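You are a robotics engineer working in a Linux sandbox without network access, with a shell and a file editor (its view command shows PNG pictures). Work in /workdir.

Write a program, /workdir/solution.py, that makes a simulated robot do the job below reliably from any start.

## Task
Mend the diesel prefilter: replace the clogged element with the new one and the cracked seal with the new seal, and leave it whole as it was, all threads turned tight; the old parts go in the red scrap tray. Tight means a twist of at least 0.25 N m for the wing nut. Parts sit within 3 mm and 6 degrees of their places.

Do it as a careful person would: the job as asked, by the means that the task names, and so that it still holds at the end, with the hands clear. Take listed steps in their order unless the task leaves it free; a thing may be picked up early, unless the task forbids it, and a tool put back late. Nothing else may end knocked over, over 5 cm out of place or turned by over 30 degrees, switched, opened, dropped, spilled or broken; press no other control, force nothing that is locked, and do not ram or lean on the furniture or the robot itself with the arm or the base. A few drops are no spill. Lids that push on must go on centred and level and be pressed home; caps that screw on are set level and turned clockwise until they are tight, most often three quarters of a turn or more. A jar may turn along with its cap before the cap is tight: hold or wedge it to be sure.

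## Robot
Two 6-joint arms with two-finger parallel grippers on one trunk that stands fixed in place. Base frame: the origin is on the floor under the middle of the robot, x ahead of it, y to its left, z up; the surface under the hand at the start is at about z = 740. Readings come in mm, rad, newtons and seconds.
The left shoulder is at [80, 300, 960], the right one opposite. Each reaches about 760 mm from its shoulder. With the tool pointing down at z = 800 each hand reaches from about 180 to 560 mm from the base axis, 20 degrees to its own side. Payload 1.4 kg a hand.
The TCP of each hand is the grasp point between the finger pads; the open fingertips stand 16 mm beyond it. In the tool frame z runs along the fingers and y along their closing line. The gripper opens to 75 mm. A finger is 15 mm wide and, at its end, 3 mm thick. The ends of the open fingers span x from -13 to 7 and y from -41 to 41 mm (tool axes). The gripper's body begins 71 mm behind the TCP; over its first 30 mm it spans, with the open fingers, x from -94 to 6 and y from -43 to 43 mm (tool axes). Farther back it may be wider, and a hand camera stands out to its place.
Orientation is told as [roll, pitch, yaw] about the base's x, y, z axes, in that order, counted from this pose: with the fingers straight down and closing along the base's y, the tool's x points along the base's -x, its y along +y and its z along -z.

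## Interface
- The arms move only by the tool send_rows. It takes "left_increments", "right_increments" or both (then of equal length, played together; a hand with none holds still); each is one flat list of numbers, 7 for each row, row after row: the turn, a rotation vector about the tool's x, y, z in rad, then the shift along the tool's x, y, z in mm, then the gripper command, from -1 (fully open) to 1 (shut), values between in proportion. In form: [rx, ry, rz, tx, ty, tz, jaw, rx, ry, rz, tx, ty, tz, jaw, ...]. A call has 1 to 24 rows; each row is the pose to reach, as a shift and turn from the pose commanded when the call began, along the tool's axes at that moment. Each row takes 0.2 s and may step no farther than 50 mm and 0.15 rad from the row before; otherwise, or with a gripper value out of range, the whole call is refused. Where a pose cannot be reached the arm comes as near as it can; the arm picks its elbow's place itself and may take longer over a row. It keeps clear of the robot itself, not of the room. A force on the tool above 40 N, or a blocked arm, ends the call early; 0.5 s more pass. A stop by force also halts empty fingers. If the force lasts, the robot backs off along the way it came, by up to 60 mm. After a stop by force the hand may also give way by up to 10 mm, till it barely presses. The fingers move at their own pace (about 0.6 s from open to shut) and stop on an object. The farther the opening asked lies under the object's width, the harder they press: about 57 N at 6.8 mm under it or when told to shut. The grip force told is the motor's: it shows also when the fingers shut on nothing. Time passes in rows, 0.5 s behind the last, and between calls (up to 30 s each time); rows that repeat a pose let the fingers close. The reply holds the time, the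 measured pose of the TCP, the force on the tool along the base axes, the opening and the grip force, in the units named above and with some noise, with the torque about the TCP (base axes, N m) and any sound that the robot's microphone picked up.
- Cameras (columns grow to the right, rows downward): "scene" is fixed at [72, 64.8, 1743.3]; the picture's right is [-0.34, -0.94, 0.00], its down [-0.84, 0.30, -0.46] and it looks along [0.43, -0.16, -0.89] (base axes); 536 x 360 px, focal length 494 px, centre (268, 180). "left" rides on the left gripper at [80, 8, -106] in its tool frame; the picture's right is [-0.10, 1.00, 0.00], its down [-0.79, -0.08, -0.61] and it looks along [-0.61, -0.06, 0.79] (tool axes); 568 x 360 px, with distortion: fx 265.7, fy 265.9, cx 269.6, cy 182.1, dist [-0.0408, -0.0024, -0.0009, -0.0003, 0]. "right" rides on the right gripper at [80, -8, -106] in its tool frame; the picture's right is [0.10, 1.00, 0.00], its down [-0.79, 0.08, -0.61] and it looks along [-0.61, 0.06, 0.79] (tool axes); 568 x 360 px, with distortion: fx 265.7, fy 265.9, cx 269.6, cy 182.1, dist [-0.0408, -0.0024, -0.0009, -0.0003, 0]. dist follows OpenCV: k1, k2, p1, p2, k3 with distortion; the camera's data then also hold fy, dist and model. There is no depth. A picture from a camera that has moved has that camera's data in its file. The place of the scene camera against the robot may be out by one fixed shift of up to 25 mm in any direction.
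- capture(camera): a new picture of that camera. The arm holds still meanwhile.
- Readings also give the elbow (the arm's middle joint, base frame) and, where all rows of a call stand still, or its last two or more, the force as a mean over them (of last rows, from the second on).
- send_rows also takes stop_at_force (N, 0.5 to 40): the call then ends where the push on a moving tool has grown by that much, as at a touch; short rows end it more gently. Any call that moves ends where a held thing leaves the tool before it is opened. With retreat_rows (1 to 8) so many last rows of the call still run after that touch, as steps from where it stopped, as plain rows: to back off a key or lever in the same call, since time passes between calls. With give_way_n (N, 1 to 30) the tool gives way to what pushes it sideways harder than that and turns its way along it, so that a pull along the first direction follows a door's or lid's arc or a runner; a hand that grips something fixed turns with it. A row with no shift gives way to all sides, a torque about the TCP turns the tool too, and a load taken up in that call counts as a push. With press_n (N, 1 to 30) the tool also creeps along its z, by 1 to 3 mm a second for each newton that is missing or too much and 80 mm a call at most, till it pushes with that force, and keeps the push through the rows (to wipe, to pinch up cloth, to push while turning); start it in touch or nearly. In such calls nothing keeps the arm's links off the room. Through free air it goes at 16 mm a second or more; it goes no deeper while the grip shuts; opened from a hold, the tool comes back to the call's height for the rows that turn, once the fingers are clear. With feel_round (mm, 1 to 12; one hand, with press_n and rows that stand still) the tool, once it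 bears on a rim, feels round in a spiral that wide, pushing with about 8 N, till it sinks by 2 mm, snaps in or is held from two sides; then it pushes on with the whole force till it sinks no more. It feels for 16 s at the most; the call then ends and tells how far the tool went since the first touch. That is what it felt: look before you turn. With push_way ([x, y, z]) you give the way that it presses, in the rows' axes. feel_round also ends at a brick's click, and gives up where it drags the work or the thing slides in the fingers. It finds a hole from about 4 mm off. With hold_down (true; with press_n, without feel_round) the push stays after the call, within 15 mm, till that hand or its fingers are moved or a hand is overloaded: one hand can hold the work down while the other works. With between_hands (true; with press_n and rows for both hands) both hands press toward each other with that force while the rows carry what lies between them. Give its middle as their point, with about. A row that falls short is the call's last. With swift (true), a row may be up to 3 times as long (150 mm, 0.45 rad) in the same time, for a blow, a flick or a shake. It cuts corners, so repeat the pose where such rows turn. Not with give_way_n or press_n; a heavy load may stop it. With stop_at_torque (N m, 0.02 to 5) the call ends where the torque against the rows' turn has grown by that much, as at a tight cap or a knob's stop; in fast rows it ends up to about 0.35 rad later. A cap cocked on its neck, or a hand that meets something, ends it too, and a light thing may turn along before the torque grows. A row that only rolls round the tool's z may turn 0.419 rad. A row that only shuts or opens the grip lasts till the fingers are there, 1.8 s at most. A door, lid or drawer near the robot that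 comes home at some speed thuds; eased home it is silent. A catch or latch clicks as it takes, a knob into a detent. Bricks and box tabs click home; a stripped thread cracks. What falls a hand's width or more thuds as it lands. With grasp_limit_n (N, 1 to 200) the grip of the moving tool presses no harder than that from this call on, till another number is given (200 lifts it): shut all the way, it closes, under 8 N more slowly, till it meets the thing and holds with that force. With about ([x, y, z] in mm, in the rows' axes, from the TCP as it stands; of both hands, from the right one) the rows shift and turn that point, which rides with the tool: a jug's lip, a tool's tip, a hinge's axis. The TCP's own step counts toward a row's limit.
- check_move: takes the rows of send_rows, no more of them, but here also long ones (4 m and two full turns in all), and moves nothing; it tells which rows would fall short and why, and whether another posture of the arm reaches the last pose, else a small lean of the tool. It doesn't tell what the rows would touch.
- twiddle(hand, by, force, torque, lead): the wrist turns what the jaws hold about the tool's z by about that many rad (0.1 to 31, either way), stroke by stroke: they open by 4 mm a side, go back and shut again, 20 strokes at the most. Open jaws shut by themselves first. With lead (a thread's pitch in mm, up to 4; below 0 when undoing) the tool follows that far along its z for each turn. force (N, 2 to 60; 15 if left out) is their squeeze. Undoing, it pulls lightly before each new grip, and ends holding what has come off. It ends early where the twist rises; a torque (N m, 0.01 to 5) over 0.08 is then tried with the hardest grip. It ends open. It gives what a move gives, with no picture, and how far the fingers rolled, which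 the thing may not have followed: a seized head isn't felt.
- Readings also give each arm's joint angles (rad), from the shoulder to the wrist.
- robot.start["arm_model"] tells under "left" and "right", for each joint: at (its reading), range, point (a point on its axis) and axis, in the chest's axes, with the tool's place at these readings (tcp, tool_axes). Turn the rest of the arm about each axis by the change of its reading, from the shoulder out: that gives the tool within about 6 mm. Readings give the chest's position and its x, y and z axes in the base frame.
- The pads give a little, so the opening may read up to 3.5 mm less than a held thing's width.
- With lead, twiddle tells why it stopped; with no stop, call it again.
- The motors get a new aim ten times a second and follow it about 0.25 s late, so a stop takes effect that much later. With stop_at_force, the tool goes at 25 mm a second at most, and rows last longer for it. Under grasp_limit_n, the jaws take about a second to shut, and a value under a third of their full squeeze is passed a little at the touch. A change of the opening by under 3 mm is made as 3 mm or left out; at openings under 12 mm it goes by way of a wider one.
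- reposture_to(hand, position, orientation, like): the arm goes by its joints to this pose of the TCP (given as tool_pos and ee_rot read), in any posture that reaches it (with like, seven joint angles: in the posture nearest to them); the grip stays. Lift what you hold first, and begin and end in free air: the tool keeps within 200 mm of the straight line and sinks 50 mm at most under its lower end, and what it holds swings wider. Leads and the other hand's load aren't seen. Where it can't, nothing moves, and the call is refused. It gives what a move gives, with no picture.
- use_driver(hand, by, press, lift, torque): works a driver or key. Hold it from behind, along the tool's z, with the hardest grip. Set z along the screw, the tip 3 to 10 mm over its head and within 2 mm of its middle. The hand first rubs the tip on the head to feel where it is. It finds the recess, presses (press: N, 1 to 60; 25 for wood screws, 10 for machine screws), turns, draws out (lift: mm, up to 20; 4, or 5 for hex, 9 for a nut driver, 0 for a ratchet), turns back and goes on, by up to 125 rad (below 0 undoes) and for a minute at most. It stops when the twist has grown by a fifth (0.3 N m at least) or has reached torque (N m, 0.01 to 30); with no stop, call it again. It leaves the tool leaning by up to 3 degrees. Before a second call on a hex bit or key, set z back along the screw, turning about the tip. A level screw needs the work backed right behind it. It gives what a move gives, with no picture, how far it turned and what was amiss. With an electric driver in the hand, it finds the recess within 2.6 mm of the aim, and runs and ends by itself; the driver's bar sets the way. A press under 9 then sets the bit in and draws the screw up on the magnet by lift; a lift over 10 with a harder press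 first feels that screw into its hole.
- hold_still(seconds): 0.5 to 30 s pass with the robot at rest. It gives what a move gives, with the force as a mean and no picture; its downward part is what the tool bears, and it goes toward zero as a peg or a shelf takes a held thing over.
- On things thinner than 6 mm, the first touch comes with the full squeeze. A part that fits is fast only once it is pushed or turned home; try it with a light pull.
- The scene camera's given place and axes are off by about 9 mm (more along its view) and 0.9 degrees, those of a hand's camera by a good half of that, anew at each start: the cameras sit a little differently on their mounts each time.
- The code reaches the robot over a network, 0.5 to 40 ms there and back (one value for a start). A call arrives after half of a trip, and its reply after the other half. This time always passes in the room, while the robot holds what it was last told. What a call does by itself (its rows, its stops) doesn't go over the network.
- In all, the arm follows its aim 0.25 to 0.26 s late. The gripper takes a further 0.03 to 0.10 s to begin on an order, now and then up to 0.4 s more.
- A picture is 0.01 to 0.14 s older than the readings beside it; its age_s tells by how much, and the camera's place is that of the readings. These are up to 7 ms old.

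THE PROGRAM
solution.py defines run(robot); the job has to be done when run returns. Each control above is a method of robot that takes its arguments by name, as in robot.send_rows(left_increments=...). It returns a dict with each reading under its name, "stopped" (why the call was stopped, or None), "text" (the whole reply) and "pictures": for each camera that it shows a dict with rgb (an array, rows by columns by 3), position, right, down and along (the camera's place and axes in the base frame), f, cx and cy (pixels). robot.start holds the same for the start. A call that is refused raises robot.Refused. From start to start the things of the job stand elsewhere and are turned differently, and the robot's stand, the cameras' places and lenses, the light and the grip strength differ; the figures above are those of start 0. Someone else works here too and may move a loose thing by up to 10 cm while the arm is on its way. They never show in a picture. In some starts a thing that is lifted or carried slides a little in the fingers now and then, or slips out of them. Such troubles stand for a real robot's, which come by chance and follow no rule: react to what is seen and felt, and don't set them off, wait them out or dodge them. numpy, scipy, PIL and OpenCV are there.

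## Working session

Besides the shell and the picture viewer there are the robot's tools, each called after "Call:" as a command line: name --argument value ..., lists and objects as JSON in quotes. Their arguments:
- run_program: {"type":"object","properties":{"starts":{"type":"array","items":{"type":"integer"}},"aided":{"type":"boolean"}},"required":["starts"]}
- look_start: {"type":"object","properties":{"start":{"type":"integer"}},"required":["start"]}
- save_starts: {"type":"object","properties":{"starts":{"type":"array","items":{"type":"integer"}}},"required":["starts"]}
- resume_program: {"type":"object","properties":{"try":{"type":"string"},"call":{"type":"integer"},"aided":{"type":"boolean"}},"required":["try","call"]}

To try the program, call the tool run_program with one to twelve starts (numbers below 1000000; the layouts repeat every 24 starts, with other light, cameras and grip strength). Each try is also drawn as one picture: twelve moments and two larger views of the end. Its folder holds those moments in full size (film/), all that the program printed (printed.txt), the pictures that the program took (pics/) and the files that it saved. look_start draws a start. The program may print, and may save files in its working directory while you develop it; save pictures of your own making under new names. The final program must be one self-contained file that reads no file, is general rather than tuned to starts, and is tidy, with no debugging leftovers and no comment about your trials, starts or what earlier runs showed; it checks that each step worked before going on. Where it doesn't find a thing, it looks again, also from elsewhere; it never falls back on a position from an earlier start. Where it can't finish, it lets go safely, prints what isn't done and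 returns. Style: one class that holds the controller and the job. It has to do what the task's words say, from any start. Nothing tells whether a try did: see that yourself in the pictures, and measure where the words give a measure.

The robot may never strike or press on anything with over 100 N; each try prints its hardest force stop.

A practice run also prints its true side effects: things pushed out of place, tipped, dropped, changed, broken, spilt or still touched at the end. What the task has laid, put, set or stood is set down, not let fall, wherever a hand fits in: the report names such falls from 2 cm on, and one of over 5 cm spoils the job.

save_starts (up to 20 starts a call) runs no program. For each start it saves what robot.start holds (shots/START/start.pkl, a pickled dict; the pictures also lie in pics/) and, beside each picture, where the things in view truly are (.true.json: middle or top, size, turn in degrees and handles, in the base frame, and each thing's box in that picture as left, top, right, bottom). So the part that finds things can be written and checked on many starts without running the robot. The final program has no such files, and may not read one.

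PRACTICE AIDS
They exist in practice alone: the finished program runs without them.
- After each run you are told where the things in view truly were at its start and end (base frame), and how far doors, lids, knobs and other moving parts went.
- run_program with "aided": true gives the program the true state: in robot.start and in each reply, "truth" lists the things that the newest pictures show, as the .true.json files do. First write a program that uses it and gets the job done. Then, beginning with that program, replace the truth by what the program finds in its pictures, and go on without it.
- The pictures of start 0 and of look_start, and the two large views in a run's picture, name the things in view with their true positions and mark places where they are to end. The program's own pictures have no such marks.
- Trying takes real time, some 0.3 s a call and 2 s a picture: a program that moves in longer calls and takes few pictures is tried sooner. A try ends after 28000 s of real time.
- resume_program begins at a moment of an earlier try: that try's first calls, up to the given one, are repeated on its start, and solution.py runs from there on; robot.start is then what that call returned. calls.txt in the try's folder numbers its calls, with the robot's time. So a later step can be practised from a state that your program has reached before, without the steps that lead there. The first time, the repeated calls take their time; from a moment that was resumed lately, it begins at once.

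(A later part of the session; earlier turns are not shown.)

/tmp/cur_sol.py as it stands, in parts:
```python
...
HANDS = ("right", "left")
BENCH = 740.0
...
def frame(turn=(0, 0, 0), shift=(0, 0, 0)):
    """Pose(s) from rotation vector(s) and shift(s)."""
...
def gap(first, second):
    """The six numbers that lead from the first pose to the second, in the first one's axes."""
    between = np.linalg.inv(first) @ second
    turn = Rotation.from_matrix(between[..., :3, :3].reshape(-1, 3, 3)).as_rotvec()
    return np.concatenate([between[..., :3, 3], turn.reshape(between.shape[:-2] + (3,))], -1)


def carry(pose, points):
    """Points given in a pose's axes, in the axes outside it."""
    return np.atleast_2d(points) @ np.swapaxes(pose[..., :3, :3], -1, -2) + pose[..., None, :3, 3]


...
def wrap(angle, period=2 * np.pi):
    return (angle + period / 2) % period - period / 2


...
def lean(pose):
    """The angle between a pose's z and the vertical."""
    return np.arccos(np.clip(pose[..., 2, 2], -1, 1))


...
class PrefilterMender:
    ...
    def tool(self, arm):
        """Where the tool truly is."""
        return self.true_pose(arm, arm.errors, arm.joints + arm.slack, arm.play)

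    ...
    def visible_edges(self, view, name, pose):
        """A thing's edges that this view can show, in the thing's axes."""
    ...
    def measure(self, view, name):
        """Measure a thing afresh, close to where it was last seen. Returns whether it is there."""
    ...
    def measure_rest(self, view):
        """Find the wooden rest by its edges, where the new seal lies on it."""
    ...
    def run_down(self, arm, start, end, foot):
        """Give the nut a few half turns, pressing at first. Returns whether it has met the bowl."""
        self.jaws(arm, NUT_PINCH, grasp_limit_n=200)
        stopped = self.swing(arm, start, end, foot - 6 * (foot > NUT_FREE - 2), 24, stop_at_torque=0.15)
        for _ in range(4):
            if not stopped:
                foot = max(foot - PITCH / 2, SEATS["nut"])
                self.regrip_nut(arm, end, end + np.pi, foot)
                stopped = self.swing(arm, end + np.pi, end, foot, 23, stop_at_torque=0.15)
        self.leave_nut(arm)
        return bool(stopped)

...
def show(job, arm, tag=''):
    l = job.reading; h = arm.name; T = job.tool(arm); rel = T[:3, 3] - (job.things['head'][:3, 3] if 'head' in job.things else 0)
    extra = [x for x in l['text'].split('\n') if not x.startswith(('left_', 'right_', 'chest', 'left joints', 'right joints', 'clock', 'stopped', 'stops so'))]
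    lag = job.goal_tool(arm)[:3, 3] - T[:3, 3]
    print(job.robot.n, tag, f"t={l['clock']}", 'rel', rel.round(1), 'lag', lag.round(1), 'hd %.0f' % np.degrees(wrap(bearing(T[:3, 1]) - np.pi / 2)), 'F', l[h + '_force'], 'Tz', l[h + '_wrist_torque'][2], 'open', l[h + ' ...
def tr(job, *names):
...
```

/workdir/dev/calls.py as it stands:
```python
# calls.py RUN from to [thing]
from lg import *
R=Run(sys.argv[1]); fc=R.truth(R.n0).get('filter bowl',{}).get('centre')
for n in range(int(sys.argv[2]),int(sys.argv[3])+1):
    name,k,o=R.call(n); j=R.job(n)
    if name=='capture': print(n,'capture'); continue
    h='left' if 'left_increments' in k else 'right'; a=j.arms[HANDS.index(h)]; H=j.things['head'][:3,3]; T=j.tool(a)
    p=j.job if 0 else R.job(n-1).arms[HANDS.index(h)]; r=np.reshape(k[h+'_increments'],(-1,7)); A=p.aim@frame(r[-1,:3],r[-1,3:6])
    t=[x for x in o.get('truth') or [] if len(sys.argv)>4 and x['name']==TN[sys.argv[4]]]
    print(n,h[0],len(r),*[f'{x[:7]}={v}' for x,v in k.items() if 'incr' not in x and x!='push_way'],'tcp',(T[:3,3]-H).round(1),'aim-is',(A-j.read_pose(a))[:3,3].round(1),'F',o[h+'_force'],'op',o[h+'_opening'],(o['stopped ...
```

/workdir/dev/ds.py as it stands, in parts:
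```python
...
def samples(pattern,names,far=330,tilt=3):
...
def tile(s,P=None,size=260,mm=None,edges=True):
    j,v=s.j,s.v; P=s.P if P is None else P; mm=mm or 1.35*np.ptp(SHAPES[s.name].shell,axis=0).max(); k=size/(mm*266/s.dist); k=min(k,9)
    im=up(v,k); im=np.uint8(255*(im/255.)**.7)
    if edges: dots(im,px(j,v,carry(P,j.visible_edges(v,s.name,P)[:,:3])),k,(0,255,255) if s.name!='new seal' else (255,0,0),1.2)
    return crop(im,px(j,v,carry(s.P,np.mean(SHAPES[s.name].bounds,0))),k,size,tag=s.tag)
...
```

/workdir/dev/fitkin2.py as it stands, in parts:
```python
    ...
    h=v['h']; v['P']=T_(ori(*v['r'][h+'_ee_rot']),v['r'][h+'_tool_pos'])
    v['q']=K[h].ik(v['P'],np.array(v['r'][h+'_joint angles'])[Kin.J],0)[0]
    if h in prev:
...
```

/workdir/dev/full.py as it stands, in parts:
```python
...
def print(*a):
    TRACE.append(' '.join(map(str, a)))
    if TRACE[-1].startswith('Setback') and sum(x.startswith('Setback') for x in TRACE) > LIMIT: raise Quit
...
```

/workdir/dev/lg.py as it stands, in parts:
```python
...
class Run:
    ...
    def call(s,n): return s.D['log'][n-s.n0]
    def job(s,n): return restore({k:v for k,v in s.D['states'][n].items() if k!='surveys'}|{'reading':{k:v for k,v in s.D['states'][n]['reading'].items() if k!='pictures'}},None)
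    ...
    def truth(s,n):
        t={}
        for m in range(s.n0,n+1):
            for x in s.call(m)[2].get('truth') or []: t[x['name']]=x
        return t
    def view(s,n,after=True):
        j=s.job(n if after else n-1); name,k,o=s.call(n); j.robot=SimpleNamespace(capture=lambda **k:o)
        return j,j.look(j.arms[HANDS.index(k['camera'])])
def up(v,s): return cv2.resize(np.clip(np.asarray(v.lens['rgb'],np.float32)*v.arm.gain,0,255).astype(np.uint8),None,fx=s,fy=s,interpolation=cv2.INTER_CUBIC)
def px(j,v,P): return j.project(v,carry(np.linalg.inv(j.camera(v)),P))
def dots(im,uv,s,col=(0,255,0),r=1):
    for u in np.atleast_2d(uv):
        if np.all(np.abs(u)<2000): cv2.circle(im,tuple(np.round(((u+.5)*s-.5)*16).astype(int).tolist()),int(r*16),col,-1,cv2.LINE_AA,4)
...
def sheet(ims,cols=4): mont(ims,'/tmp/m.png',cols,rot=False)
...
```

```bash
cd /workdir && cat dev/lg.py dev/ds.py; cat dev/v6.py
```

```text
import sys,pickle,glob; sys.path.insert(0,'/workdir/dev')
src=''.join(open(f).read() for f in sorted(glob.glob('/workdir/src/[1-8]*.py')))+open('/workdir/dev/rec.py').read()
open('/tmp/cur_sol.py','w').write(src); sys.path.insert(0,'/tmp')
from cur_sol import *
from mont import mont
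class Run:
    def __init__(s,name):
        s.D=pickle.load(open(glob.glob(f'/workdir/runs/{name}*/log.pkl')[0],'rb')); s.n0=s.D['n']-len(s.D['log'])+1
    def call(s,n): return s.D['log'][n-s.n0]
    def job(s,n): return restore({k:v for k,v in s.D['states'][n].items() if k!='surveys'}|{'reading':{k:v for k,v in s.D['states'][n]['reading'].items() if k!='pictures'}},None)
    def caps(s): return [n for n in range(s.n0+1,s.D['n']+1) if s.call(n)[0]=='capture']
    def truth(s,n):
        t={}
        for m in range(s.n0,n+1):
            for x in s.call(m)[2].get('truth') or []: t[x['name']]=x
        return t
    def view(s,n,after=True):
        j=s.job(n if after else n-1); name,k,o=s.call(n); j.robot=SimpleNamespace(capture=lambda **k:o)
        return j,j.look(j.arms[HANDS.index(k['camera'])])
def up(v,s): return cv2.resize(np.clip(np.asarray(v.lens['rgb'],np.float32)*v.arm.gain,0,255).astype(np.uint8),None,fx=s,fy=s,interpolation=cv2.INTER_CUBIC)
def px(j,v,P): return j.project(v,carry(np.linalg.inv(j.camera(v)),P))
def dots(im,uv,s,col=(0,255,0),r=1):
    for u in np.atleast_2d(uv):
        if np.all(np.abs(u)<2000): cv2.circle(im,tuple(np.round(((u+.5)*s-.5)*16).astype(int).tolist()),int(r*16),col,-1,cv2.LINE_AA,4)
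def crop(im,c,s,w,h=None,tag=None):
    h=h or w; c=np.ravel(c)
    M=np.float32([[1,0,-round(c[0]*s-w/2)],[0,1,-round(c[1]*s-h/2)]]); im=np.ascontiguousarray(cv2.warpAffine(im,M,(w,h))[::-1,::-1])
    if tag is not None: cv2.putText(im,str(tag),(3,13),0,.45,(0,0,0),3); cv2.putText(im,str(tag),(3,13),0,.45,(255,255,0),1)
    return im
def sheet(ims,cols=4): mont(ims,'/tmp/m.png',cols,rot=False)
def ray(j,v,uv):
    p=v.lens; K=np.array([[p['f'],0,p['cx']-.5],[0,p['fy'],p['cy']-.5],[0,0,1]])
    n=cv2.undistortPoints(np.asarray(uv,float).reshape(-1,1,2),K,np.array(p['dist'],float)).reshape(-1,2); C=j.camera(v)
    return C[:3,3],np.c_[n,np.ones(len(n))]@C[:3,:3].T
def rectify(j,v,origin,ex,ey,w,h,s):
    g=grid(np.arange(h*s),np.arange(w*s)); P=np.asarray(origin,float)+np.outer(g[:,1]/s,ex)+np.outer(g[:,0]/s,ey)
    return cv2.remap(up(v,1),np.float32(px(j,v,P)).reshape(int(h*s),int(w*s),2),None,cv2.INTER_CUBIC)
TN={'new seal':'new seal','new element':'new element','collar':'element collar','bowl':'filter bowl','nut':'wing nut','old element':'clogged element','old seal':'cracked seal','rest':'seal rest','tray':'red scrap tray','leaflet':'leaflet'}
HT={'new seal':6,'old seal':6,'new element':60,'old element':60,'collar':19,'bowl':92,'nut':23,'rest':12,'tray':30,'leaflet':265}
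def tpose(j,t,name,fc=None):
    t=t[TN[name]]; H=j.things['head']; c=np.round(H[:2,3]/50)*50 if fc is None else np.array(fc[:2])
    return H@frame(Z*np.radians(t['yaw']+90),[*(t['centre'][:2]-c),sum(t['foot_top_z'])/2-BENCH-HT[name]/2])
# dataset of (job, view, name, true pose, situation) from aided runs
import sys; sys.path.insert(0,'/workdir/dev')
from lg import *
def samples(pattern,names,far=330,tilt=3):
    for d in sorted(glob.glob(f'/workdir/runs/{pattern}')):
        R=Run(d.split('/')[-1]+'/../'+d.split('/')[-1]) if 0 else Run(d.split('/')[-1]); fc=R.truth(R.n0)['filter bowl']['centre']
        for n in R.caps():
            T={x['name']:x for x in R.call(n)[2].get('truth') or []}
            if not any(TN[k] in T for k in names) or 'head' not in R.D['states'][n]['things']: continue
            j,v=R.view(n)
            if len(v.arm.sightings)<6: continue
            for k in names:
                if TN[k] not in T or T[TN[k]]['tilt']>tilt: continue
                P=tpose(j,T,k,fc); m=carry(P,SHAPES[k].middle)[0]; eye=j.camera(v)[:3,3]; dist=np.linalg.norm(m-eye)
                if dist>far: continue
                e=j.visible_edges(v,k,P); full=SHAPES[k].edges(carry(np.linalg.inv(P),eye)[0])
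                if len(e)<(.15 if k in RINGS else .4)*len(full): continue
                sit='hand' if v.arm.load==k else 'stud' if np.hypot(*(P-j.things['head'])[:2,3])<10 else 'tray' if k.startswith('old') and abs(P[2,3]-BENCH-4)<1.5 else 'bench'
                if sit=='stud' and k not in('nut','bowl') and 'bowl' in j.things and j.on_stud('bowl'): continue
                if sit=='stud' and v.arm.load: continue
                yield SimpleNamespace(j=j,v=v,name=k,P=P,tilt=T[TN[k]]['tilt'],sit=sit,dist=dist,ray=unit(m-eye),tag=f"{d.split('start')[-1]}/{n}",near=np.hypot(*(P-j.things['head'])[:2,3])<130)
def tile(s,P=None,size=260,mm=None,edges=True):
    j,v=s.j,s.v; P=s.P if P is None else P; mm=mm or 1.35*np.ptp(SHAPES[s.name].shell,axis=0).max(); k=size/(mm*266/s.dist); k=min(k,9)
    im=up(v,k); im=np.uint8(255*(im/255.)**.7)
    if edges: dots(im,px(j,v,carry(P,j.visible_edges(v,s.name,P)[:,:3])),k,(0,255,255) if s.name!='new seal' else (255,0,0),1.2)
    return crop(im,px(j,v,carry(s.P,np.mean(SHAPES[s.name].bounds,0))),k,size,tag=s.tag)
def pinned(s,**k):
    # fit with the depth held at the truth
    r=s.P[:3,:3].T@s.ray; D=spread(2.5,(.012,.012,.03)); D[:3,:3]-=6.2*np.outer(r,r)
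    return s.j.recognise(s.v,s.name,s.P,D,s.P)
# offline accuracy of measure / measure_on_stud / check_load / spot: v6.py PATTERN names...
from ds import *
import collections
G=collections.defaultdict(list); rng=np.random.default_rng(0); ims=[]
for s in samples(sys.argv[1],sys.argv[2:],300,40):
    j,v,k=copy.copy(s.j),s.v,s.name; j.things=dict(j.things); F=[]; rec=j.recognise; j.recognise=lambda *a,**kw:(F.append(rec(*a,**kw)),F[-1])[1]
    if int(s.tag.split("/")[1])<54: continue
    uv=px(j,v,carry(s.P,SHAPES[k].middle))[0]
    if abs(uv[0]-270)>90 or not 50<uv[1]<260: continue
    if s.sit=='stud' and any(o in j.things and j.on_stud(o) and SEATS[o]>SEATS[k] for o in SEATS if o!='bowl' and k!='bowl') or k=='bowl' and 'nut' in j.things and j.on_stud('nut'): continue
    if k=='tray' and (v.arm.load or s.dist<220) or s.sit=='stud' and k in RINGS and s.dist<200: continue
    if s.sit=='hand':
        if not s.near: continue
        W=j.view_tool(v); m=HT[k]/2*Z; v.arm.hold=shifted(rng.normal(size=3)*(1.2,.3,1.2)+(carry(s.P,m)-carry(W@v.arm.hold,m))[0]@W[:3,:3]*(1,0,1))@v.arm.hold; j.check_load(v.arm,v); P=j.view_tool(v)@v.arm.hold; ok=j.best(F).share>.5
    elif s.sit=='stud': ok=j.measure_on_stud(v,k); P=j.best(F).pose
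    else: j.things[k]=shifted(rng.normal(size=3)*(3,3,1))@s.P; ok=j.measure(v,k); P=j.things[k]
    f=min(F,key=lambda f:abs(f.pose-P).max()); m=HT[k]/2*Z; e=(carry(P,m)-carry(s.P,m))[0]; dl=np.degrees(lean(P))-s.tilt
    G[k,s.sit].append([ok,np.hypot(*e[:2]),e[2],dl,f.likeness,f.share,f.count])
    if not ok or np.linalg.norm(e)>(3.5 if s.near else 6) or abs(dl)>4: len(ims)<21 and print(s.tag,k,s.sit,ok,e.round(1),'lean %.0f/%d'%(dl+s.tilt,s.tilt),'[%.2f %.2f %d]'%(f.likeness,f.share,f.count)); ims.append(tile(s,f.pose,200))
for k in sorted(G):
    x=np.array(G[k],float); print(k,len(x),'ok %.2f'%x[:,0].mean(),'xy',np.percentile(x[:,1],[50,95]).round(1),'z',np.percentile(x[:,2],[5,50,95]).round(1),'lean',np.percentile(x[:,3],[5,95]).round(),'like',np.percentile(x[:,4],[5,50]),'share',np.percentile(x[:,5],[5,50]))
if ims: sheet(ims[:21],7)
```

```bash
cd /workdir && cat > dev/v8.py <<'E'
# rest measurement offline
from ds import *
ims=[];S=[]
for s in samples(sys.argv[1],['rest'],290):
    j,v=copy.copy(s.j),s.v; j.things=dict(j.things)
    if 'new seal' not in j.things or np.linalg.norm((j.things['new seal']-s.P)[:2,3])>20 or v.arm.load: continue
    uv=px(j,v,s.P[:3,3])[0]
    if abs(uv[0]-270)>90 or not 50<uv[1]<260 or int(s.tag.split('/')[1])<100: continue
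    F=[]; rec=j.recognise; j.recognise=lambda *a,**kw:(F.append(rec(*a,**kw)),F[-1])[1]
    j.measure(v,'new seal'); F.clear(); j.things.pop('rest',0); j.measure_rest(v); ok='rest' in j.things
    f=max(F,key=lambda f:f.count) if F else None
    e=gap(s.P,j.things['rest']) if ok else np.zeros(6)
    print(s.tag,'d%.0f'%s.dist,'sealz %.1f'%(j.things['new seal'][2,3]-BENCH),ok,f and '%.2f %d'%(f.share,f.count),e[:2].round(1),'%.0f'%np.degrees(wrap(e[5],np.pi)))
    if not ok: ims.append(tile(s,None,260,110))
if ims: sheet(ims[:12],4)
E
cd dev; python v8.py '04[67]_*'
```

```text
144/169 d266 sealz 12.0 True 0.91 53 [ 1.6 -1.5] -0
144/254 d255 sealz 12.1 True 0.94 59 [ 0.2 -0.2] -0
144/257 d183 sealz 12.4 True 0.87 39 [ 1. -1.] -0
145/117 d286 sealz 12.2 True 0.96 50 [ 0.6 -0.9] -0
145/267 d263 sealz 13.3 True 0.96 55 [ 0.6 -1.6] -0
145/270 d194 sealz 13.6 True 0.92 44 [ 0.  -0.9] -0
146/254 d268 sealz 12.7 True 0.80 39 [ 0.9 -0.2] 0
146/257 d199 sealz 12.4 True 0.91 49 [-0.1 -0.4] 0
147/260 d187 sealz 12.6 True 0.91 49 [-0.2 -0.5] -0
148/299 d264 sealz 11.8 True 0.84 47 [-0.5 -0.9] 0
148/305 d186 sealz 13.1 True 0.90 43 [-0.7  0.8] 0
149/250 d259 sealz 12.7 True 0.92 57 [0.2 0.3] 0
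149/253 d190 sealz 12.3 True 0.93 43 [-0.1 -1.1] 0
150/251 d253 sealz 11.7 True 0.89 57 [ 0.4 -0.7] -0
150/256 d198 sealz 12.0 True 0.86 44 [ 0.2 -0.6] 0
151/275 d202 sealz 14.5 True 0.89 34 [-1.4 -0.3] -1
151/278 d272 sealz 12.7 True 0.95 61 [-1.1  0.3] -1
151/281 d197 sealz 13.2 True 0.84 43 [-1.3  1.2] -1
152/246 d242 sealz 9.5 True 0.86 51 [ 2.1 -0.9] 1
152/249 d178 sealz 10.7 True 0.88 49 [2.3 0.8] 1
152/259 d259 sealz 11.1 False 0.48 28 [0. 0.] 0
152/262 d181 sealz 10.6 False 0.50 28 [0. 0.] 0
152/271 d253 sealz 10.9 False 0.47 26 [0. 0.] 0
152/274 d182 sealz 10.9 False 0.51 29 [0. 0.] 0
152/283 d255 sealz 11.7 False 0.50 28 [0. 0.] 0
152/286 d179 sealz 11.1 False 0.46 25 [0. 0.] 0
153/266 d239 sealz 9.9 True 0.91 51 [ 0.9 -2.2] 0
153/270 d184 sealz 12.9 True 0.96 52 [-0.8 -1. ] -0
153/280 d254 sealz 13.1 True 0.97 57 [0.  0.5] -0
153/284 d185 sealz 13.1 False 0.51 24 [0. 0.] 0
154/271 d262 sealz 13.1 True 0.90 61 [0.4 2.1] 0
154/274 d191 sealz 14.0 True 0.85 44 [1.8 2. ] 0
155/255 d266 sealz 11.5 True 0.93 57 [ 0.3 -1.9] -0
155/258 d195 sealz 11.5 True 0.94 45 [-0.7 -2.5] 0
148/244 d266 sealz 11.4 True 0.88 49 [ 0.  -1.1] 0
148/250 d186 sealz 13.2 True 0.85 40 [-0.9  0.6] 0
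152/263 d241 sealz 10.4 True 0.88 52 [ 2.2 -1.3] 1
152/266 d178 sealz 11.5 True 0.89 48 [ 0.6 -0.5] 0
152/278 d264 sealz 11.7 True 0.89 41 [ 0.3 -0.9] 1
152/281 d173 sealz 12.3 False 0.51 25 [0. 0.] 0
153/250 d241 sealz 9.5 True 0.89 50 [ 1.7 -2. ] -0
153/254 d180 sealz 12.6 True 0.94 51 [-0.8 -0.9] -0
153/267 d255 sealz 13.3 False 0.51 29 [0. 0.] 0
153/270 d174 sealz 12.6 False 0.54 30 [0. 0.] 0
156/255 d259 sealz 11.6 True 0.94 58 [-0.5  0.1] 0
156/258 d188 sealz 11.9 True 0.89 42 [-1.1 -0.8] 0
157/245 d259 sealz 10.5 True 0.83 48 [-0.2 -0.7] 0
157/248 d185 sealz 10.7 True 0.81 44 [-0.7 -0.5] -0
158/253 d255 sealz 11.4 True 0.90 56 [ 1.  -1.6] -0
158/257 d187 sealz 11.8 True 0.90 45 [1.9 0.1] -0
159/250 d263 sealz 11.6 True 0.86 51 [0.9 0.2] 0
159/253 d191 sealz 11.8 True 0.85 45 [0.  0.6] -0
160/241 d263 sealz 12.2 True 0.90 57 [ 0.9 -0.9] -0
160/244 d193 sealz 13.1 True 0.92 45 [ 1.2 -0.7] 0
162/239 d256 sealz 11.1 True 0.91 40 [ 1.3 -1.5] 1
162/244 d194 sealz 12.5 True 0.80 45 [-2.  -1.4] 0
163/241 d258 sealz 12.1 True 0.90 61 [ 0.5 -0.4] 0
163/244 d188 sealz 12.8 True 0.75 42 [-0.3 -0.2] 0
164/246 d259 sealz 11.9 True 0.93 52 [ 0.4 -0.3] -0
164/249 d190 sealz 11.9 True 0.88 45 [-0.9 -0.3] -0
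```

```bash
cd /workdir && sed -n '/STEP transfer bowl stud/,/STEP screw_on/p' runs/047_start160/trace.txt | cut -c1-170 | awk 'NR<9 || NR>17'; python dev/calls.py 047_start160 364 375 bowl; echo; sed -n '/STEP transfer bowl bench/,$p' runs/047_start161/trace.txt | cut -c1-170 | head -8;  python dev/calls.py 047_start161 121 128 bowl
```

```text
352 t570 == STEP transfer bowl stud
355 t574 measure bowl True [0.95 0.81 70] at [-103.2 -388.2   46.7] lean 0 err [ 0.8 -2.2  0.7] tilt 0
355 t574 PICK bowl right grip 0 cost 2.3
358 t579 measure bowl True [0.99 0.81 70] at [-103.9 -386.7   46.9] lean 0 err [ 0.1 -0.7  0.9] tilt 0
363 t586 picked 56.2
367 t593 load bowl [0.19 0.20 12] change 0.0 0 open 55.3 at [ -2.7  -2.6 215.3] lean 1 err [-0.7  2.4 22.3] tilt 2
371 t596 load bowl [0.14 0.12 7] change 0.0 0 open 55.3 at [ -0.8  -0.  179. ] lean 0 err [-1.8  2.  22. ] tilt 1
376 t600 load bowl [0.07 0.17 10] change 0.0 0 open 55.3 at [  2.5   0.6 141.1] lean 1 err [-0.5  0.6 21.6] tilt 1
416 t634 load bowl [0.19 0.10 6] change 0.0 0 open 55.3 at [  7.1  -2.6 138.6] lean 2 err [ 4.1 -1.6 19.6] tilt 8
420 t637 settle FAILED [ 3.31 -1.02 12.14]
Setback: the bowl does not go over the stud
425 t643 load bowl [0.33 0.25 15] change 0.0 0 open 55.3 at [ -3.8   2.3 219.4] lean 1 err [ 3.2 -0.7 19.9] tilt 9
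429 t646 load bowl [0.28 0.16 9] change 0.0 0 open 55.3 at [  1.7  -0.8 179. ] lean 1 err [ 1.7  0.2 19.5] tilt 5
433 t649 settle FAILED [ 1.2  -0.29  2.85]
437 t652 load bowl [0.24 0.24 14] change 0.0 0 open 55.3 at [  3.5   0.8 138.1] lean 1 err [ 1.5 -0.2 19.1] tilt 4
441 t656 settle FAILED [ 3.21  0.93 12.01]
445 t659 load bowl [0.23 0.17 10] change 0.0 0 open 55.4 at [  4.2   1.1 138.5] lean 2 err [ 2.2 -0.9 19.5] tilt 5
449 t662 settle FAILED [ 3.95  1.32 11.84]
453 t666 load bowl [0.17 0.16 9] change 0.0 0 open 55.4 at [  4.7   0.9 138.4] lean 3 err [ 2.7 -1.1 19.4] tilt 5
457 t669 settle FAILED [ 5.52  0.36 11.95]
461 t672 load bowl [0.28 0.28 16] change 0.0 0 open 55.4 at [  5.   -0.4 137.9] lean 1 err [ 3.  -0.4 18.9] tilt 7
465 t675 settle FAILED [ 3.28  0.82 11.28]
469 t678 load bowl [0.23 0.17 10] change 0.0 0 open 55.4 at [  6.3  -1.2 137.9] lean 3 err [ 4.3 -1.2 18.9] tilt 7
473 t682 settle FAILED [ 7.95 -2.35 11.63]
477 t685 load bowl [0.26 0.25 14] change 0.0 0 open 55.4 at [  5.8  -0.9 137.9] lean 1 err [ 3.8 -0.9 18.9] tilt 7
481 t688 settle FAILED [ 2.77  0.92 10.57]
Setback: the bowl does not go over the stud
486 t694 load bowl [0.24 0.30 17] change 0.0 0 open 55.3 at [ -0.8   2.9 222. ] lean 1 err [-0.8  2.9 18. ] tilt 2
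489 t697 load bowl [0.51 0.81 54] change 14.7 1 open 55.3 at [  0.3  -1.8 160.8] lean 1 err [ 1.3 -0.8  4.3] tilt 2
494 t701 load bowl [0.44 0.80 53] change 0.6 0 open 55.3 at [  0.3  -0.3 127.1] lean 0 err [ 0.3 -0.3  3.6] tilt 1
496 t703 let go bowl off [ 1.  -0.6  3.6] F [-0.2  2.1  4.3]
503 t712 onstud bowl True [0.83 0.78 64] at [ -0.3  -0.1 102.4] lean 0 err [-0.3 -0.1  0.4] tilt 0
503 t712 == STEP screw_on
364 r 24 tcp [  2.6  -4.1 261.1] aim-is [1.1 4.2 1. ] F [0.0, 1.3, -2.0] op 55.3  | [  0.  -3. 209.] t2
365 r 1 tcp [  0.6  -4.3 244.7] aim-is [1.8 3.2 2.6] F [-5.2, -6.6, -4.8] op 55.3  | [ -2.  -5. 193.] t2
366 r 1 tcp [  0.6  -4.3 244.8] aim-is [1.8 3.2 2.5] F [0.2, -1.3, -1.2] op 55.3  | [ -2.  -5. 193.] t2
367 capture
368 r 1 tcp [  2.8   0.7 252.2] aim-is [-0.1 -0.8  1.4] F [6.2, 4.6, 1.5] op 55.3  | [  3.   0. 201.] t1
369 r 4 tcp [  1.8  -1.4 208.5] aim-is [ 0.2  0.2 -4.9] F [0.2, 0.9, 2.5] op 55.3  | [  1.  -1. 158.] t1
370 r 1 tcp [  1.4  -1.6 208.1] aim-is [ 0.6  0.5 -4.5] F [0.1, 0.4, -0.2] op 55.3  | [  1.  -2. 157.] t1
371 capture
372 r 1 tcp [  1.5  -1.6 208.5] aim-is [ 1.5 -0.3  0.4] F [-4.8, -4.6, -3.6] op 55.3  | [  1.  -2. 157.] t1
373 r 4 tcp [  1.6  -2.  187.4] aim-is [ 0.   0.4 -2.9] F [-0.1, 0.3, 0.0] op 55.3  | [  1.  -2. 136.] t1
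374 r 3 tcp [  4.3  -1.3 170.2] aim-is [ -3.2  -0.3 -16.4] F [0.6, 4.0, 7.8] op 55.3  | [  3.   0. 119.] t1
375 r 1 tcp [  4.1  -1.3 170.2] aim-is [ -3.1  -0.3 -16.5] F [0.3, 3.2, 8.2] op 55.3  | [  3.   0. 119.] t1

113 t203 == STEP transfer bowl bench
116 t206 onstud bowl True [0.66 0.87 72] at [  0.    0.2 102.4] lean 0 err [0.  0.2 0.4] tilt 0
116 t206 PICK bowl left grip 0 cost 5.8
124 t220 picked 54.2
127 t230 !! stopped in row 1 (left hand): the held thing left the tool; the commanded pose i @ bring_over/look_round/jaws
Setback: the bowl has slipped out of the fingers
130 t236 spot bowl False 
134 t244 spot bowl False 
121 l 1 tcp [  0.6   0.1 150.6] aim-is [ 0.1  1.1 -1. ] F [4.6, -4.1, 0.1] op 75.0  | [  0.   0. 102.] t0
122 l 3 tcp [  0.6  -0.4 133.5] aim-is [-1.4  1.2 -4.1] F [-0.9, 0.2, 1.9] op 75.0  | [  0.   0. 102.] t0
123 l 2 grasp_l=25 tcp [ -0.4  -0.4 131.9] aim-is [-0.5  1.1 -2.7] F [0.3, 0.5, 1.1] op 54.2  | [  0.   0. 102.] t0
124 l 9 tcp [ -1.3  -0.9 248.3] aim-is [ 0.6 -0.   1.9] F [-3.0, 1.9, -2.5] op 54.2  | [ -2.  -1. 219.] t1
125 l 24 tcp [-170.1  -24.3  248.6] aim-is [-2.1 -0.6  3.4] F [6.4, -5.0, 2.0] op 54.1  | [-162.  -38.  219.] t13
126 l 16 tcp [-146.7 -133.2  120.2] aim-is [-5.6 -1.2 -3.1] F [0.2, -0.2, 2.9] op 50.3  | [-178. -188.   46.] t64
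127 l 1 tcp [-147.7 -133.8  120.4] aim-is [-4.6 -0.6 -3.3] F [4.5, -3.7, -1.0] op 35.2 stopped in row 1 (left hand): the held thing left  | [-186. -198.   28.] t90
128 l 18 tcp [-195.5  -94.7  206. ] aim-is [-0.4 -0.4  2.3] F [4.0, -5.0, 2.4] op 75.0  | [-186. -198.   28.] t90
```

```bash
cd /workdir && python dev/calls.py 047_start160 356 363 bowl; cat > /tmp/a.py <<'E'
import sys; sys.path.insert(0,'/workdir/dev')
from lg import *
R=Run('047_start161')
for n in (123,124,125,126,127):
    j=R.job(n); a=j.arms[1]; T=j.tool(a); t=[x for x in R.call(n)[2]['truth'] if x['name']=='filter bowl'][0]
    print(n,T[:3,3].round(),'z',T[:3,2].round(2),'y',T[:3,1].round(2),a.joints.round(2), a.hold is not None and np.degrees(lean(T@a.hold)).round(),t)
    print(R.call(n)[2]['text'][-200:] if n==127 else '')
print({k:v[:3,3].round() for k,v in R.job(125).things.items()})
k=R.call(126)[1]; r=np.reshape(k['left_increments'],(-1,7)); p=R.job(125).arms[1]; print((p.aim@frame(r[:,:3],r[:,3:6]))[:,:3,3].round())
E
python /tmp/a.py; ls runs/047_start161/film | head -20
```

```text
356 r 16 tcp [ -98.9 -387.6  123.5] aim-is [ 0.3 -2.9 -2.7] F [-4.1, 0.6, 0.8] op 74.9  | [-104. -386.   46.] t0
357 r 1 tcp [ -98.9 -387.6  123.5] aim-is [ 0.4 -2.9 -2.7] F [-1.0, -0.3, 0.7] op 74.9  | [-104. -386.   46.] t0
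358 capture
359 r 3 tcp [ -97.7 -385.2   93.9] aim-is [-1.3 -1.7 -4.7] F [-6.7, 1.3, 1.2] op 74.9  | [-104. -386.   46.] t0
360 r 1 tcp [ -97.6 -388.1   92.3] aim-is [-1.  -0.7 -1.9] F [4.6, -2.2, 0.0] op 74.9  | [-104. -386.   46.] t0
361 r 2 tcp [ -99.1 -389.8   77.6] aim-is [-1.2  1.2 -2. ] F [-2.7, 1.8, 2.1] op 74.9  | [-104. -386.   46.] t0
362 r 2 grasp_l=25 tcp [-100.3 -389.9   76.2] aim-is [-0.3  1.  -0.8] F [-0.1, -0.1, 0.4] op 54.7  | [-105. -386.   46.] t0
363 r 4 tcp [-100.4 -390.7  121.6] aim-is [1.  0.1 4. ] F [-1.6, 0.9, -1.6] op 56.2  | [-105. -386.   72.] t2
123 [422.  45. 872.] z [ 0.27  0.13 -0.96] y [ 0.45 -0.9   0.01] [-0.73  0.69  1.18  1.22 -0.24  1.95] 0.0 {'name': 'filter bowl', 'centre': [450.0, 50.0, 842.0], 'size': [56.0, 56.0, 92.0], 'yaw': -90.0, 'tilt': 0, 'foot_top_z': [796.0, 888.0]}

124 [421.  44. 988.] z [ 0.25  0.12 -0.96] y [ 0.44 -0.9   0.  ] [-0.73  0.65  0.77  1.67 -0.23  1.95] 1.0 {'name': 'filter bowl', 'centre': [448.0, 49.0, 959.0], 'size': [56.0, 56.0, 92.0], 'yaw': -90.0, 'tilt': 1, 'foot_top_z': [912.0, 1005.0]}

125 [252.  21. 989.] z [-0.07 -0.11 -0.99] y [ 0.16  0.98 -0.12] [-0.75  0.48  0.98  1.7   0.17 -0.59] 16.0 {'name': 'filter bowl', 'centre': [288.0, 12.0, 959.0], 'size': [56.0, 56.0, 92.0], 'yaw': 53.0, 'tilt': 13, 'foot_top_z': [908.0, 1011.0]}

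126 [276. -88. 860.] z [-0.2  -0.2  -0.96] y [-0.71  0.7  -0.  ] [-0.78  0.81  1.02  1.34  0.33 -1.59] 1.0 {'name': 'filter bowl', 'centre': [272.0, -138.0, 786.0], 'size': [56.0, 56.0, 92.0], 'yaw': 119.0, 'tilt': 64, 'foot_top_z': [730.0, 842.0]}

127 [275. -88. 860.] z [-0.19 -0.2  -0.96] y [-0.71  0.7  -0.  ] [-0.79  0.8   1.02  1.33  0.33 -1.59] 1.0 {'name': 'filter bowl', 'centre': [264.0, -148.0, 768.0], 'size': [56.0, 56.0, 92.0], 'yaw': 141.0, 'tilt': 90, 'foot_top_z': [728.0, 808.0]}
hest position: [0.1, -0.1, 960.1]
chest axes: [[1.0, 0.0, 0.0], [0.0, 1.0, 0.0], [0.0, 0.0, 1.0]]
stopped in row 1 (left hand): the held thing left the tool; the commanded pose is now the measured one
{'head': array([423.,  45., 740.]), 'old seal': array([423.,  45., 790.]), 'old element': array([423.,  45., 803.]), 'collar': array([423.,  45., 863.]), 'leaflet': array([652., 154., 742.]), 'tray': array([438., 313., 742.]), 'new element': array([ 433., -243.,  740.]), 'new seal': array([ 422., -109.,  751.]), 'nut': array([284., 135., 741.])}
[[ 277.   15.  995.]
 [ 274.    9.  997.]
 [ 271.    3.  999.]
 [ 269.   -3. 1001.]
 [ 268.   -8. 1003.]
 [ 267.  -13. 1005.]
 [ 266.  -18. 1007.]
 [ 266.  -23. 1009.]
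 [ 278.  -41.  999.]
 [ 289.  -58.  986.]
 [ 299.  -75.  973.]
 [ 304.  -83.  950.]
 [ 307.  -88.  927.]
 [ 307.  -88.  903.]
 [ 307.  -88.  879.]
 [ 307.  -88.  859.]]
00_0s.png
01_22s.png
02_48s.png
03_76s.png
04_102s.png
05_133s.png
06_159s.png
07_205s.png
08_257s.png
09_323s.png
10_407s.png
11_481s.png
```

```bash
cd /workdir && sed -n '/STEP screw_on/,$p' runs/047_start156/trace.txt | cut -c1-175 | tail -22; cat > /tmp/a.py <<'E'
import sys; sys.path.insert(0,'/workdir/dev')
from lg import *
for d in sorted(glob.glob('/workdir/runs/04[67]_*')):
    R=Run(d.split('/')[-1]); out=[]
    for n in range(R.n0+1,R.D['n']+1):
        name,k,o=R.call(n)
        if k.get('stop_at_torque',0)>.3:
            h='left' if 'left_increments' in k else 'right'; p=R.call(n-1)[2]; y=lambda m:R.truth(m)['wing nut']['yaw']
            j=R.job(n-1); a=j.arms[HANDS.index(h)]; c0=carry(j.tool(a),-3*X)[0]-j.things['head'][:3,3]; j=R.job(n); a=j.arms[HANDS.index(h)]; c1=carry(j.tool(a),-3*X)[0]-j.things['head'][:3,3]
            print(d[-3:],n,'op',p[h+'_opening'],o[h+'_opening'],'grip',p[h+'_finger_force'],o[h+'_finger_force'],'T',p[h+'_wrist_torque'][2],o[h+'_wrist_torque'][2],'yaw',y(n-2),y(n-1),y(n),y(n+2),'roll %.0f'%np.degrees(o[h+'_joint angles'][6]-p[h+'_joint angles'][6]),c0.round(1),c1.round(1),(o['stopped'] or '')[8:17],(o['stopped'] or '')[30:52])
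E
python /tmp/a.py
```

```text
537 t901 onstud nut True [0.92 0.85 57] at [ -0.2  -0.1 160.8] lean 1 err [-0.2 -0.1  1.3] tilt 0 yawerr 1
541 t909 !! stopped in row 3 (right hand): the torque grew by the amount asked; the commande @ screw_on/run_down/swing
546 t914 head right False shift 0.0
546 t914 onstud nut False [0.82 0.35 23] at [ -0.2  -0.1 160.8] lean 1 err [-0.2 -0.1  1.3] tilt 0 yawerr 2
549 t917 onstud nut True [0.91 0.86 57] at [ -0.1  -0.2 160.6] lean 0 err [-0.1 -0.2  1.1] tilt 0 yawerr 1
554 t932 !! stopped in row 18 (right hand): the held thing left the tool; the commanded pose @ screw_on/tighten/swing
559 t938 head right False shift 0.0
559 t938 onstud nut False [0.84 0.32 21] at [ -0.1  -0.2 160.6] lean 0 err [-0.1 -0.2  1.1] tilt 0 yawerr 0
562 t941 onstud nut True [0.89 0.81 54] at [ -0.2  -0.2 160.7] lean 1 err [-0.2 -0.2  1.2] tilt 0 yawerr 2
565 t944 head right False shift 0.0
565 t944 onstud nut False [0.87 0.30 20] at [ -0.2  -0.2 160.7] lean 1 err [-0.2 -0.2  1.2] tilt 0 yawerr 2
568 t948 onstud nut True [0.91 0.82 55] at [ -0.2  -0.2 160.8] lean 1 err [-0.2 -0.2  1.3] tilt 0 yawerr 2
572 t956 !! stopped in row 3 (right hand): the torque grew by the amount asked; the commande @ screw_on/run_down/swing
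577 t961 head right False shift 0.0
577 t961 onstud nut False [0.85 0.33 22] at [ -0.2  -0.2 160.8] lean 1 err [-0.2 -0.2  1.3] tilt 0 yawerr 2
580 t964 onstud nut True [0.93 0.79 53] at [ -0.3   0.  160.9] lean 1 err [-0.3  0.   1.4] tilt 0 yawerr 2
585 t974 !! stopped in row 5 (right hand): the torque grew by the amount asked; the commande @ screw_on/tighten/swing
590 t980 head right False shift 0.0
590 t980 onstud nut False [0.83 0.35 23] at [ -0.3   0.  160.9] lean 1 err [-0.3  0.   1.4] tilt 0 yawerr 2
593 t983 onstud nut True [0.92 0.82 56] at [ -0.3  -0.2 160.9] lean 0 err [-0.3 -0.2  1.4] tilt 0 yawerr 1
593 t983 == STEP clear_away
The filter is mended.
144 505 op 44.6 44.6 grip 56.6 56.1 T 0.02 -0.05 yaw -174.0 -174.0 174.0 174.0 roll 16 [  0.2  -0.1 169.1] [  0.1   0.3 168.5] in row 15 : the torque grew by t
145 492 op 44.7 44.7 grip 49.6 49.7 T -0.06 -0.01 yaw -144.0 -143.0 -153.0 -153.0 roll 10 [ -0.1  -0.2 169. ] [ -0.3   0.  168.9] in row 10 : the torque grew by t
146 451 op 44.8 44.8 grip 48.2 47.9 T -0.02 0.12 yaw -17.0 -17.0 -49.0 -49.0 roll -32 [ -0.1  -0.4 175.1] [  0.3   0.5 175.8]  
146 513 op 44.6 44.6 grip 48.4 47.9 T 0.06 -0.11 yaw 6.0 6.0 -2.0 -2.0 roll -9 [  0.5  -0.5 167.9] [  0.4  -0.9 167.9] in row 10  the torque grew by th
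147 508 op 44.9 44.9 grip 41.9 42.5 T 0.0 -0.05 yaw -142.0 -142.0 -153.0 -153.0 roll 14 [ -0.2  -0.5 169.5] [  0.2  -1.7 169.5] in row 13 : the torque grew by t
148 532 op 44.8 44.8 grip 55.8 55.7 T -0.03 -0.11 yaw -142.0 -142.0 -152.0 -152.0 roll 11 [ -0.1  -0.7 168.1] [  0.1  -0.8 168.5] in row 11 : the torque grew by t
149 488 op 44.8 44.8 grip 43.6 43.5 T 0.06 -0.04 yaw 52.0 52.0 44.0 44.0 roll 8 [  0.2  -0.  170.8] [  0.4  -0.1 171. ] in row 9   the torque grew by th
150 512 op 44.6 44.6 grip 55.6 55.0 T -0.05 0.73 yaw -141.0 -141.0 -161.0 -161.0 roll 28 [  0.3  -0.2 170. ] [ -0.1  -0.5 169.8]  
150 534 op 44.6 44.6 grip 55.4 55.8 T 0.06 -0.05 yaw -161.0 -161.0 -161.0 -161.0 roll 1 [ -0.1   0.3 168. ] [ -0.1  -0.4 167.7] in row 4   the torque grew by th
151 560 op 44.8 44.8 grip 58.0 58.5 T -0.03 -0.06 yaw 53.0 53.0 49.0 49.0 roll 3 [ -0.2   0.5 170.9] [ -0.3   0.7 170.9] in row 5   the torque grew by th
154 605 op 44.7 44.7 grip 50.6 50.2 T 0.0 -0.04 yaw -144.0 -144.0 -153.0 -153.0 roll 10 [ -0.2  -0.1 170. ] [  0.2  -0.3 170. ] in row 11 : the torque grew by t
155 482 op 44.8 44.8 grip 58.0 58.4 T -0.05 -0.04 yaw -155.0 -155.0 -169.0 -169.0 roll 15 [  0.1   0.  167.5] [ -0.4   0.1 167.2] in row 14 : the torque grew by t
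148 532 op 44.5 44.5 grip 56.0 55.9 T -0.02 0.01 yaw 67.0 67.0 51.0 51.0 roll 16 [  0.6  -0.4 167. ] [  0.3   0.  167.1] in row 16 : the torque grew by t
152 514 op 44.5 44.5 grip 58.6 58.3 T -0.02 -0.06 yaw 30.0 30.0 18.0 18.0 roll 13 [  0.1   0.1 167.3] [ -0.1   0.2 166.7] in row 13 : the torque grew by t
156 526 op 44.7 38.0 grip 42.9 0.1 T 0.0 -0.01 yaw 63.0 63.0 57.0 57.0 roll 32 [  0.  -0. 170.] [  0.   -5.1 169.9] in row 22 : the held thing left 
156 554 op 44.7 37.8 grip 43.0 0.1 T 0.06 0.0 yaw 56.0 56.0 57.0 57.0 roll 25 [  0.4  -0.1 169.3] [  0.1  -5.1 169.4] in row 18 : the held thing left 
156 585 op 44.7 44.7 grip 42.7 43.1 T 0.0 0.0 yaw 57.0 57.0 57.0 57.0 roll 3 [  0.6   0.1 169.2] [  0.7   0.  169.2] in row 5   the torque grew by th
157 485 op 44.5 44.5 grip 57.8 57.2 T -0.05 -0.02 yaw -178.0 -178.0 -179.0 -179.0 roll -1 [ -0.1  -0.4 168.7] [  0.4   0.1 168.7] in row 3  the torque grew by the
158 535 op 44.8 44.8 grip 53.5 52.4 T -0.04 -0.04 yaw 5.0 5.0 -2.0 -2.0 roll -8 [ -0.3   0.5 167. ] [ -0.6  -0.7 167.6] in row 9  the torque grew by the
159 549 op 44.5 44.5 grip 54.4 54.1 T -0.03 -0.04 yaw 142.0 142.0 136.0 136.0 roll -7 [ -0.1   0.4 168.9] [ -0.1   0.2 168.9] in row 8  the torque grew by the
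160 589 op 44.6 44.8 grip 57.3 58.4 T 0.0 0.85 yaw -144.0 -144.0 -165.0 -165.0 roll 26 [  0.2  -0.9 166.8] [ -0.   -0.3 167.4]  
160 613 op 44.8 44.8 grip 57.5 57.9 T 0.02 0.03 yaw -165.0 -165.0 -165.0 -165.0 roll 0 [ -0.5   0.3 169.6] [ -0.5   0.  170. ] in row 3   the torque grew by th
162 491 op 44.9 44.9 grip 55.3 55.7 T 0.02 0.0 yaw -145.0 -145.0 -156.0 -156.0 roll 12 [ -0.2  -0.1 167.4] [  0.1  -0.6 167.5] in row 12 : the torque grew by t
163 486 op 44.7 44.5 grip 48.9 48.2 T 0.1 0.0 yaw 36.0 36.0 27.0 27.0 roll 13 [ -0.4  -0.2 168.9] [ -0.4  -0.  168.3] in row 13 : the torque grew by t
164 492 op 44.5 44.5 grip 58.9 58.6 T -0.04 -0.02 yaw 157.0 157.0 145.0 145.0 roll -12 [ -0.1   0.1 167.9] [ -0.2   0.  167.6] in row 12  the torque grew by th
```

```bash
cd /workdir && grep -c 'head .* False' runs/04[67]_*/trace.txt | tr '\n' ' ' | sed 's/runs.//g;s/.trace.txt//g;s/start//g'; echo; grep -E 'head .* (False|shift)' runs/047_start156/trace.txt | tr '\n' ';' | cut -c1-900; cat > /tmp/a.py <<'E'
import sys; sys.path.insert(0,'/workdir/dev')
from lg import *
R=Run('047_start156'); ims=[]
for n in (546,549):
    j,v=R.view(n,False); im=up(v,1.3); dots(im,px(j,v,carry(j.things['head'],j.visible_edges(v,'head',j.things['head'])[:,:3])),1.3); ims.append(im[::-1,::-1]); print(v.lens['age_s'],v.joints,v.play,v.slack*1e3)
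sheet(ims,2)
E
python /tmp/a.py
```

```text
046_144:10 046_145:3 046_146:11 046_147:8 046_148:11 046_149:9 046_150:12 046_151:9 046_152:5 046_153:5 046_154:10 046_155:0 047_148:12 047_152:12 047_153:5 047_156:16 047_157:10 047_158:11 047_159:13 047_160:3 047_161:6 047_162:10 047_163:12 047_164:9 
4 t6 head left True shift 11.8;7 t9 head left True shift 9.1;10 t12 head left True shift 2.0;30 t38 head right True shift 11.4;54 t70 head right False shift 0.0;72 t110 head right False shift 0.0;91 t153 head right False shift 0.0;308 t494 head right False shift 0.0;470 t705 head right False shift 0.0;473 t708 head right False shift 0.0;490 t773 head right False shift 0.0;507 t836 head right False shift 0.0;521 t875 head right False shift 0.0;531 t895 head right False shift 0.0;534 t897 head right False shift 0.0;546 t914 head right False shift 0.0;559 t938 head right False shift 0.0;565 t944 head right False shift 0.0;577 t961 head right False shift 0.0;590 t980 head right False shift 0.0;
0.041 [ 0.4   0.27  1.39  1.17 -0.04 -0.  ] [ 1. -1.  1. -1. -1. -1.] [-0.  0.  0. -0.  0. -0.]
0.029 [ 0.38  0.32  1.33  1.31 -0.28 -0.91] [-0.79  0.99 -1.    1.   -0.96 -0.78] [-0.  0.  0. -0.  0. -0.]
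```

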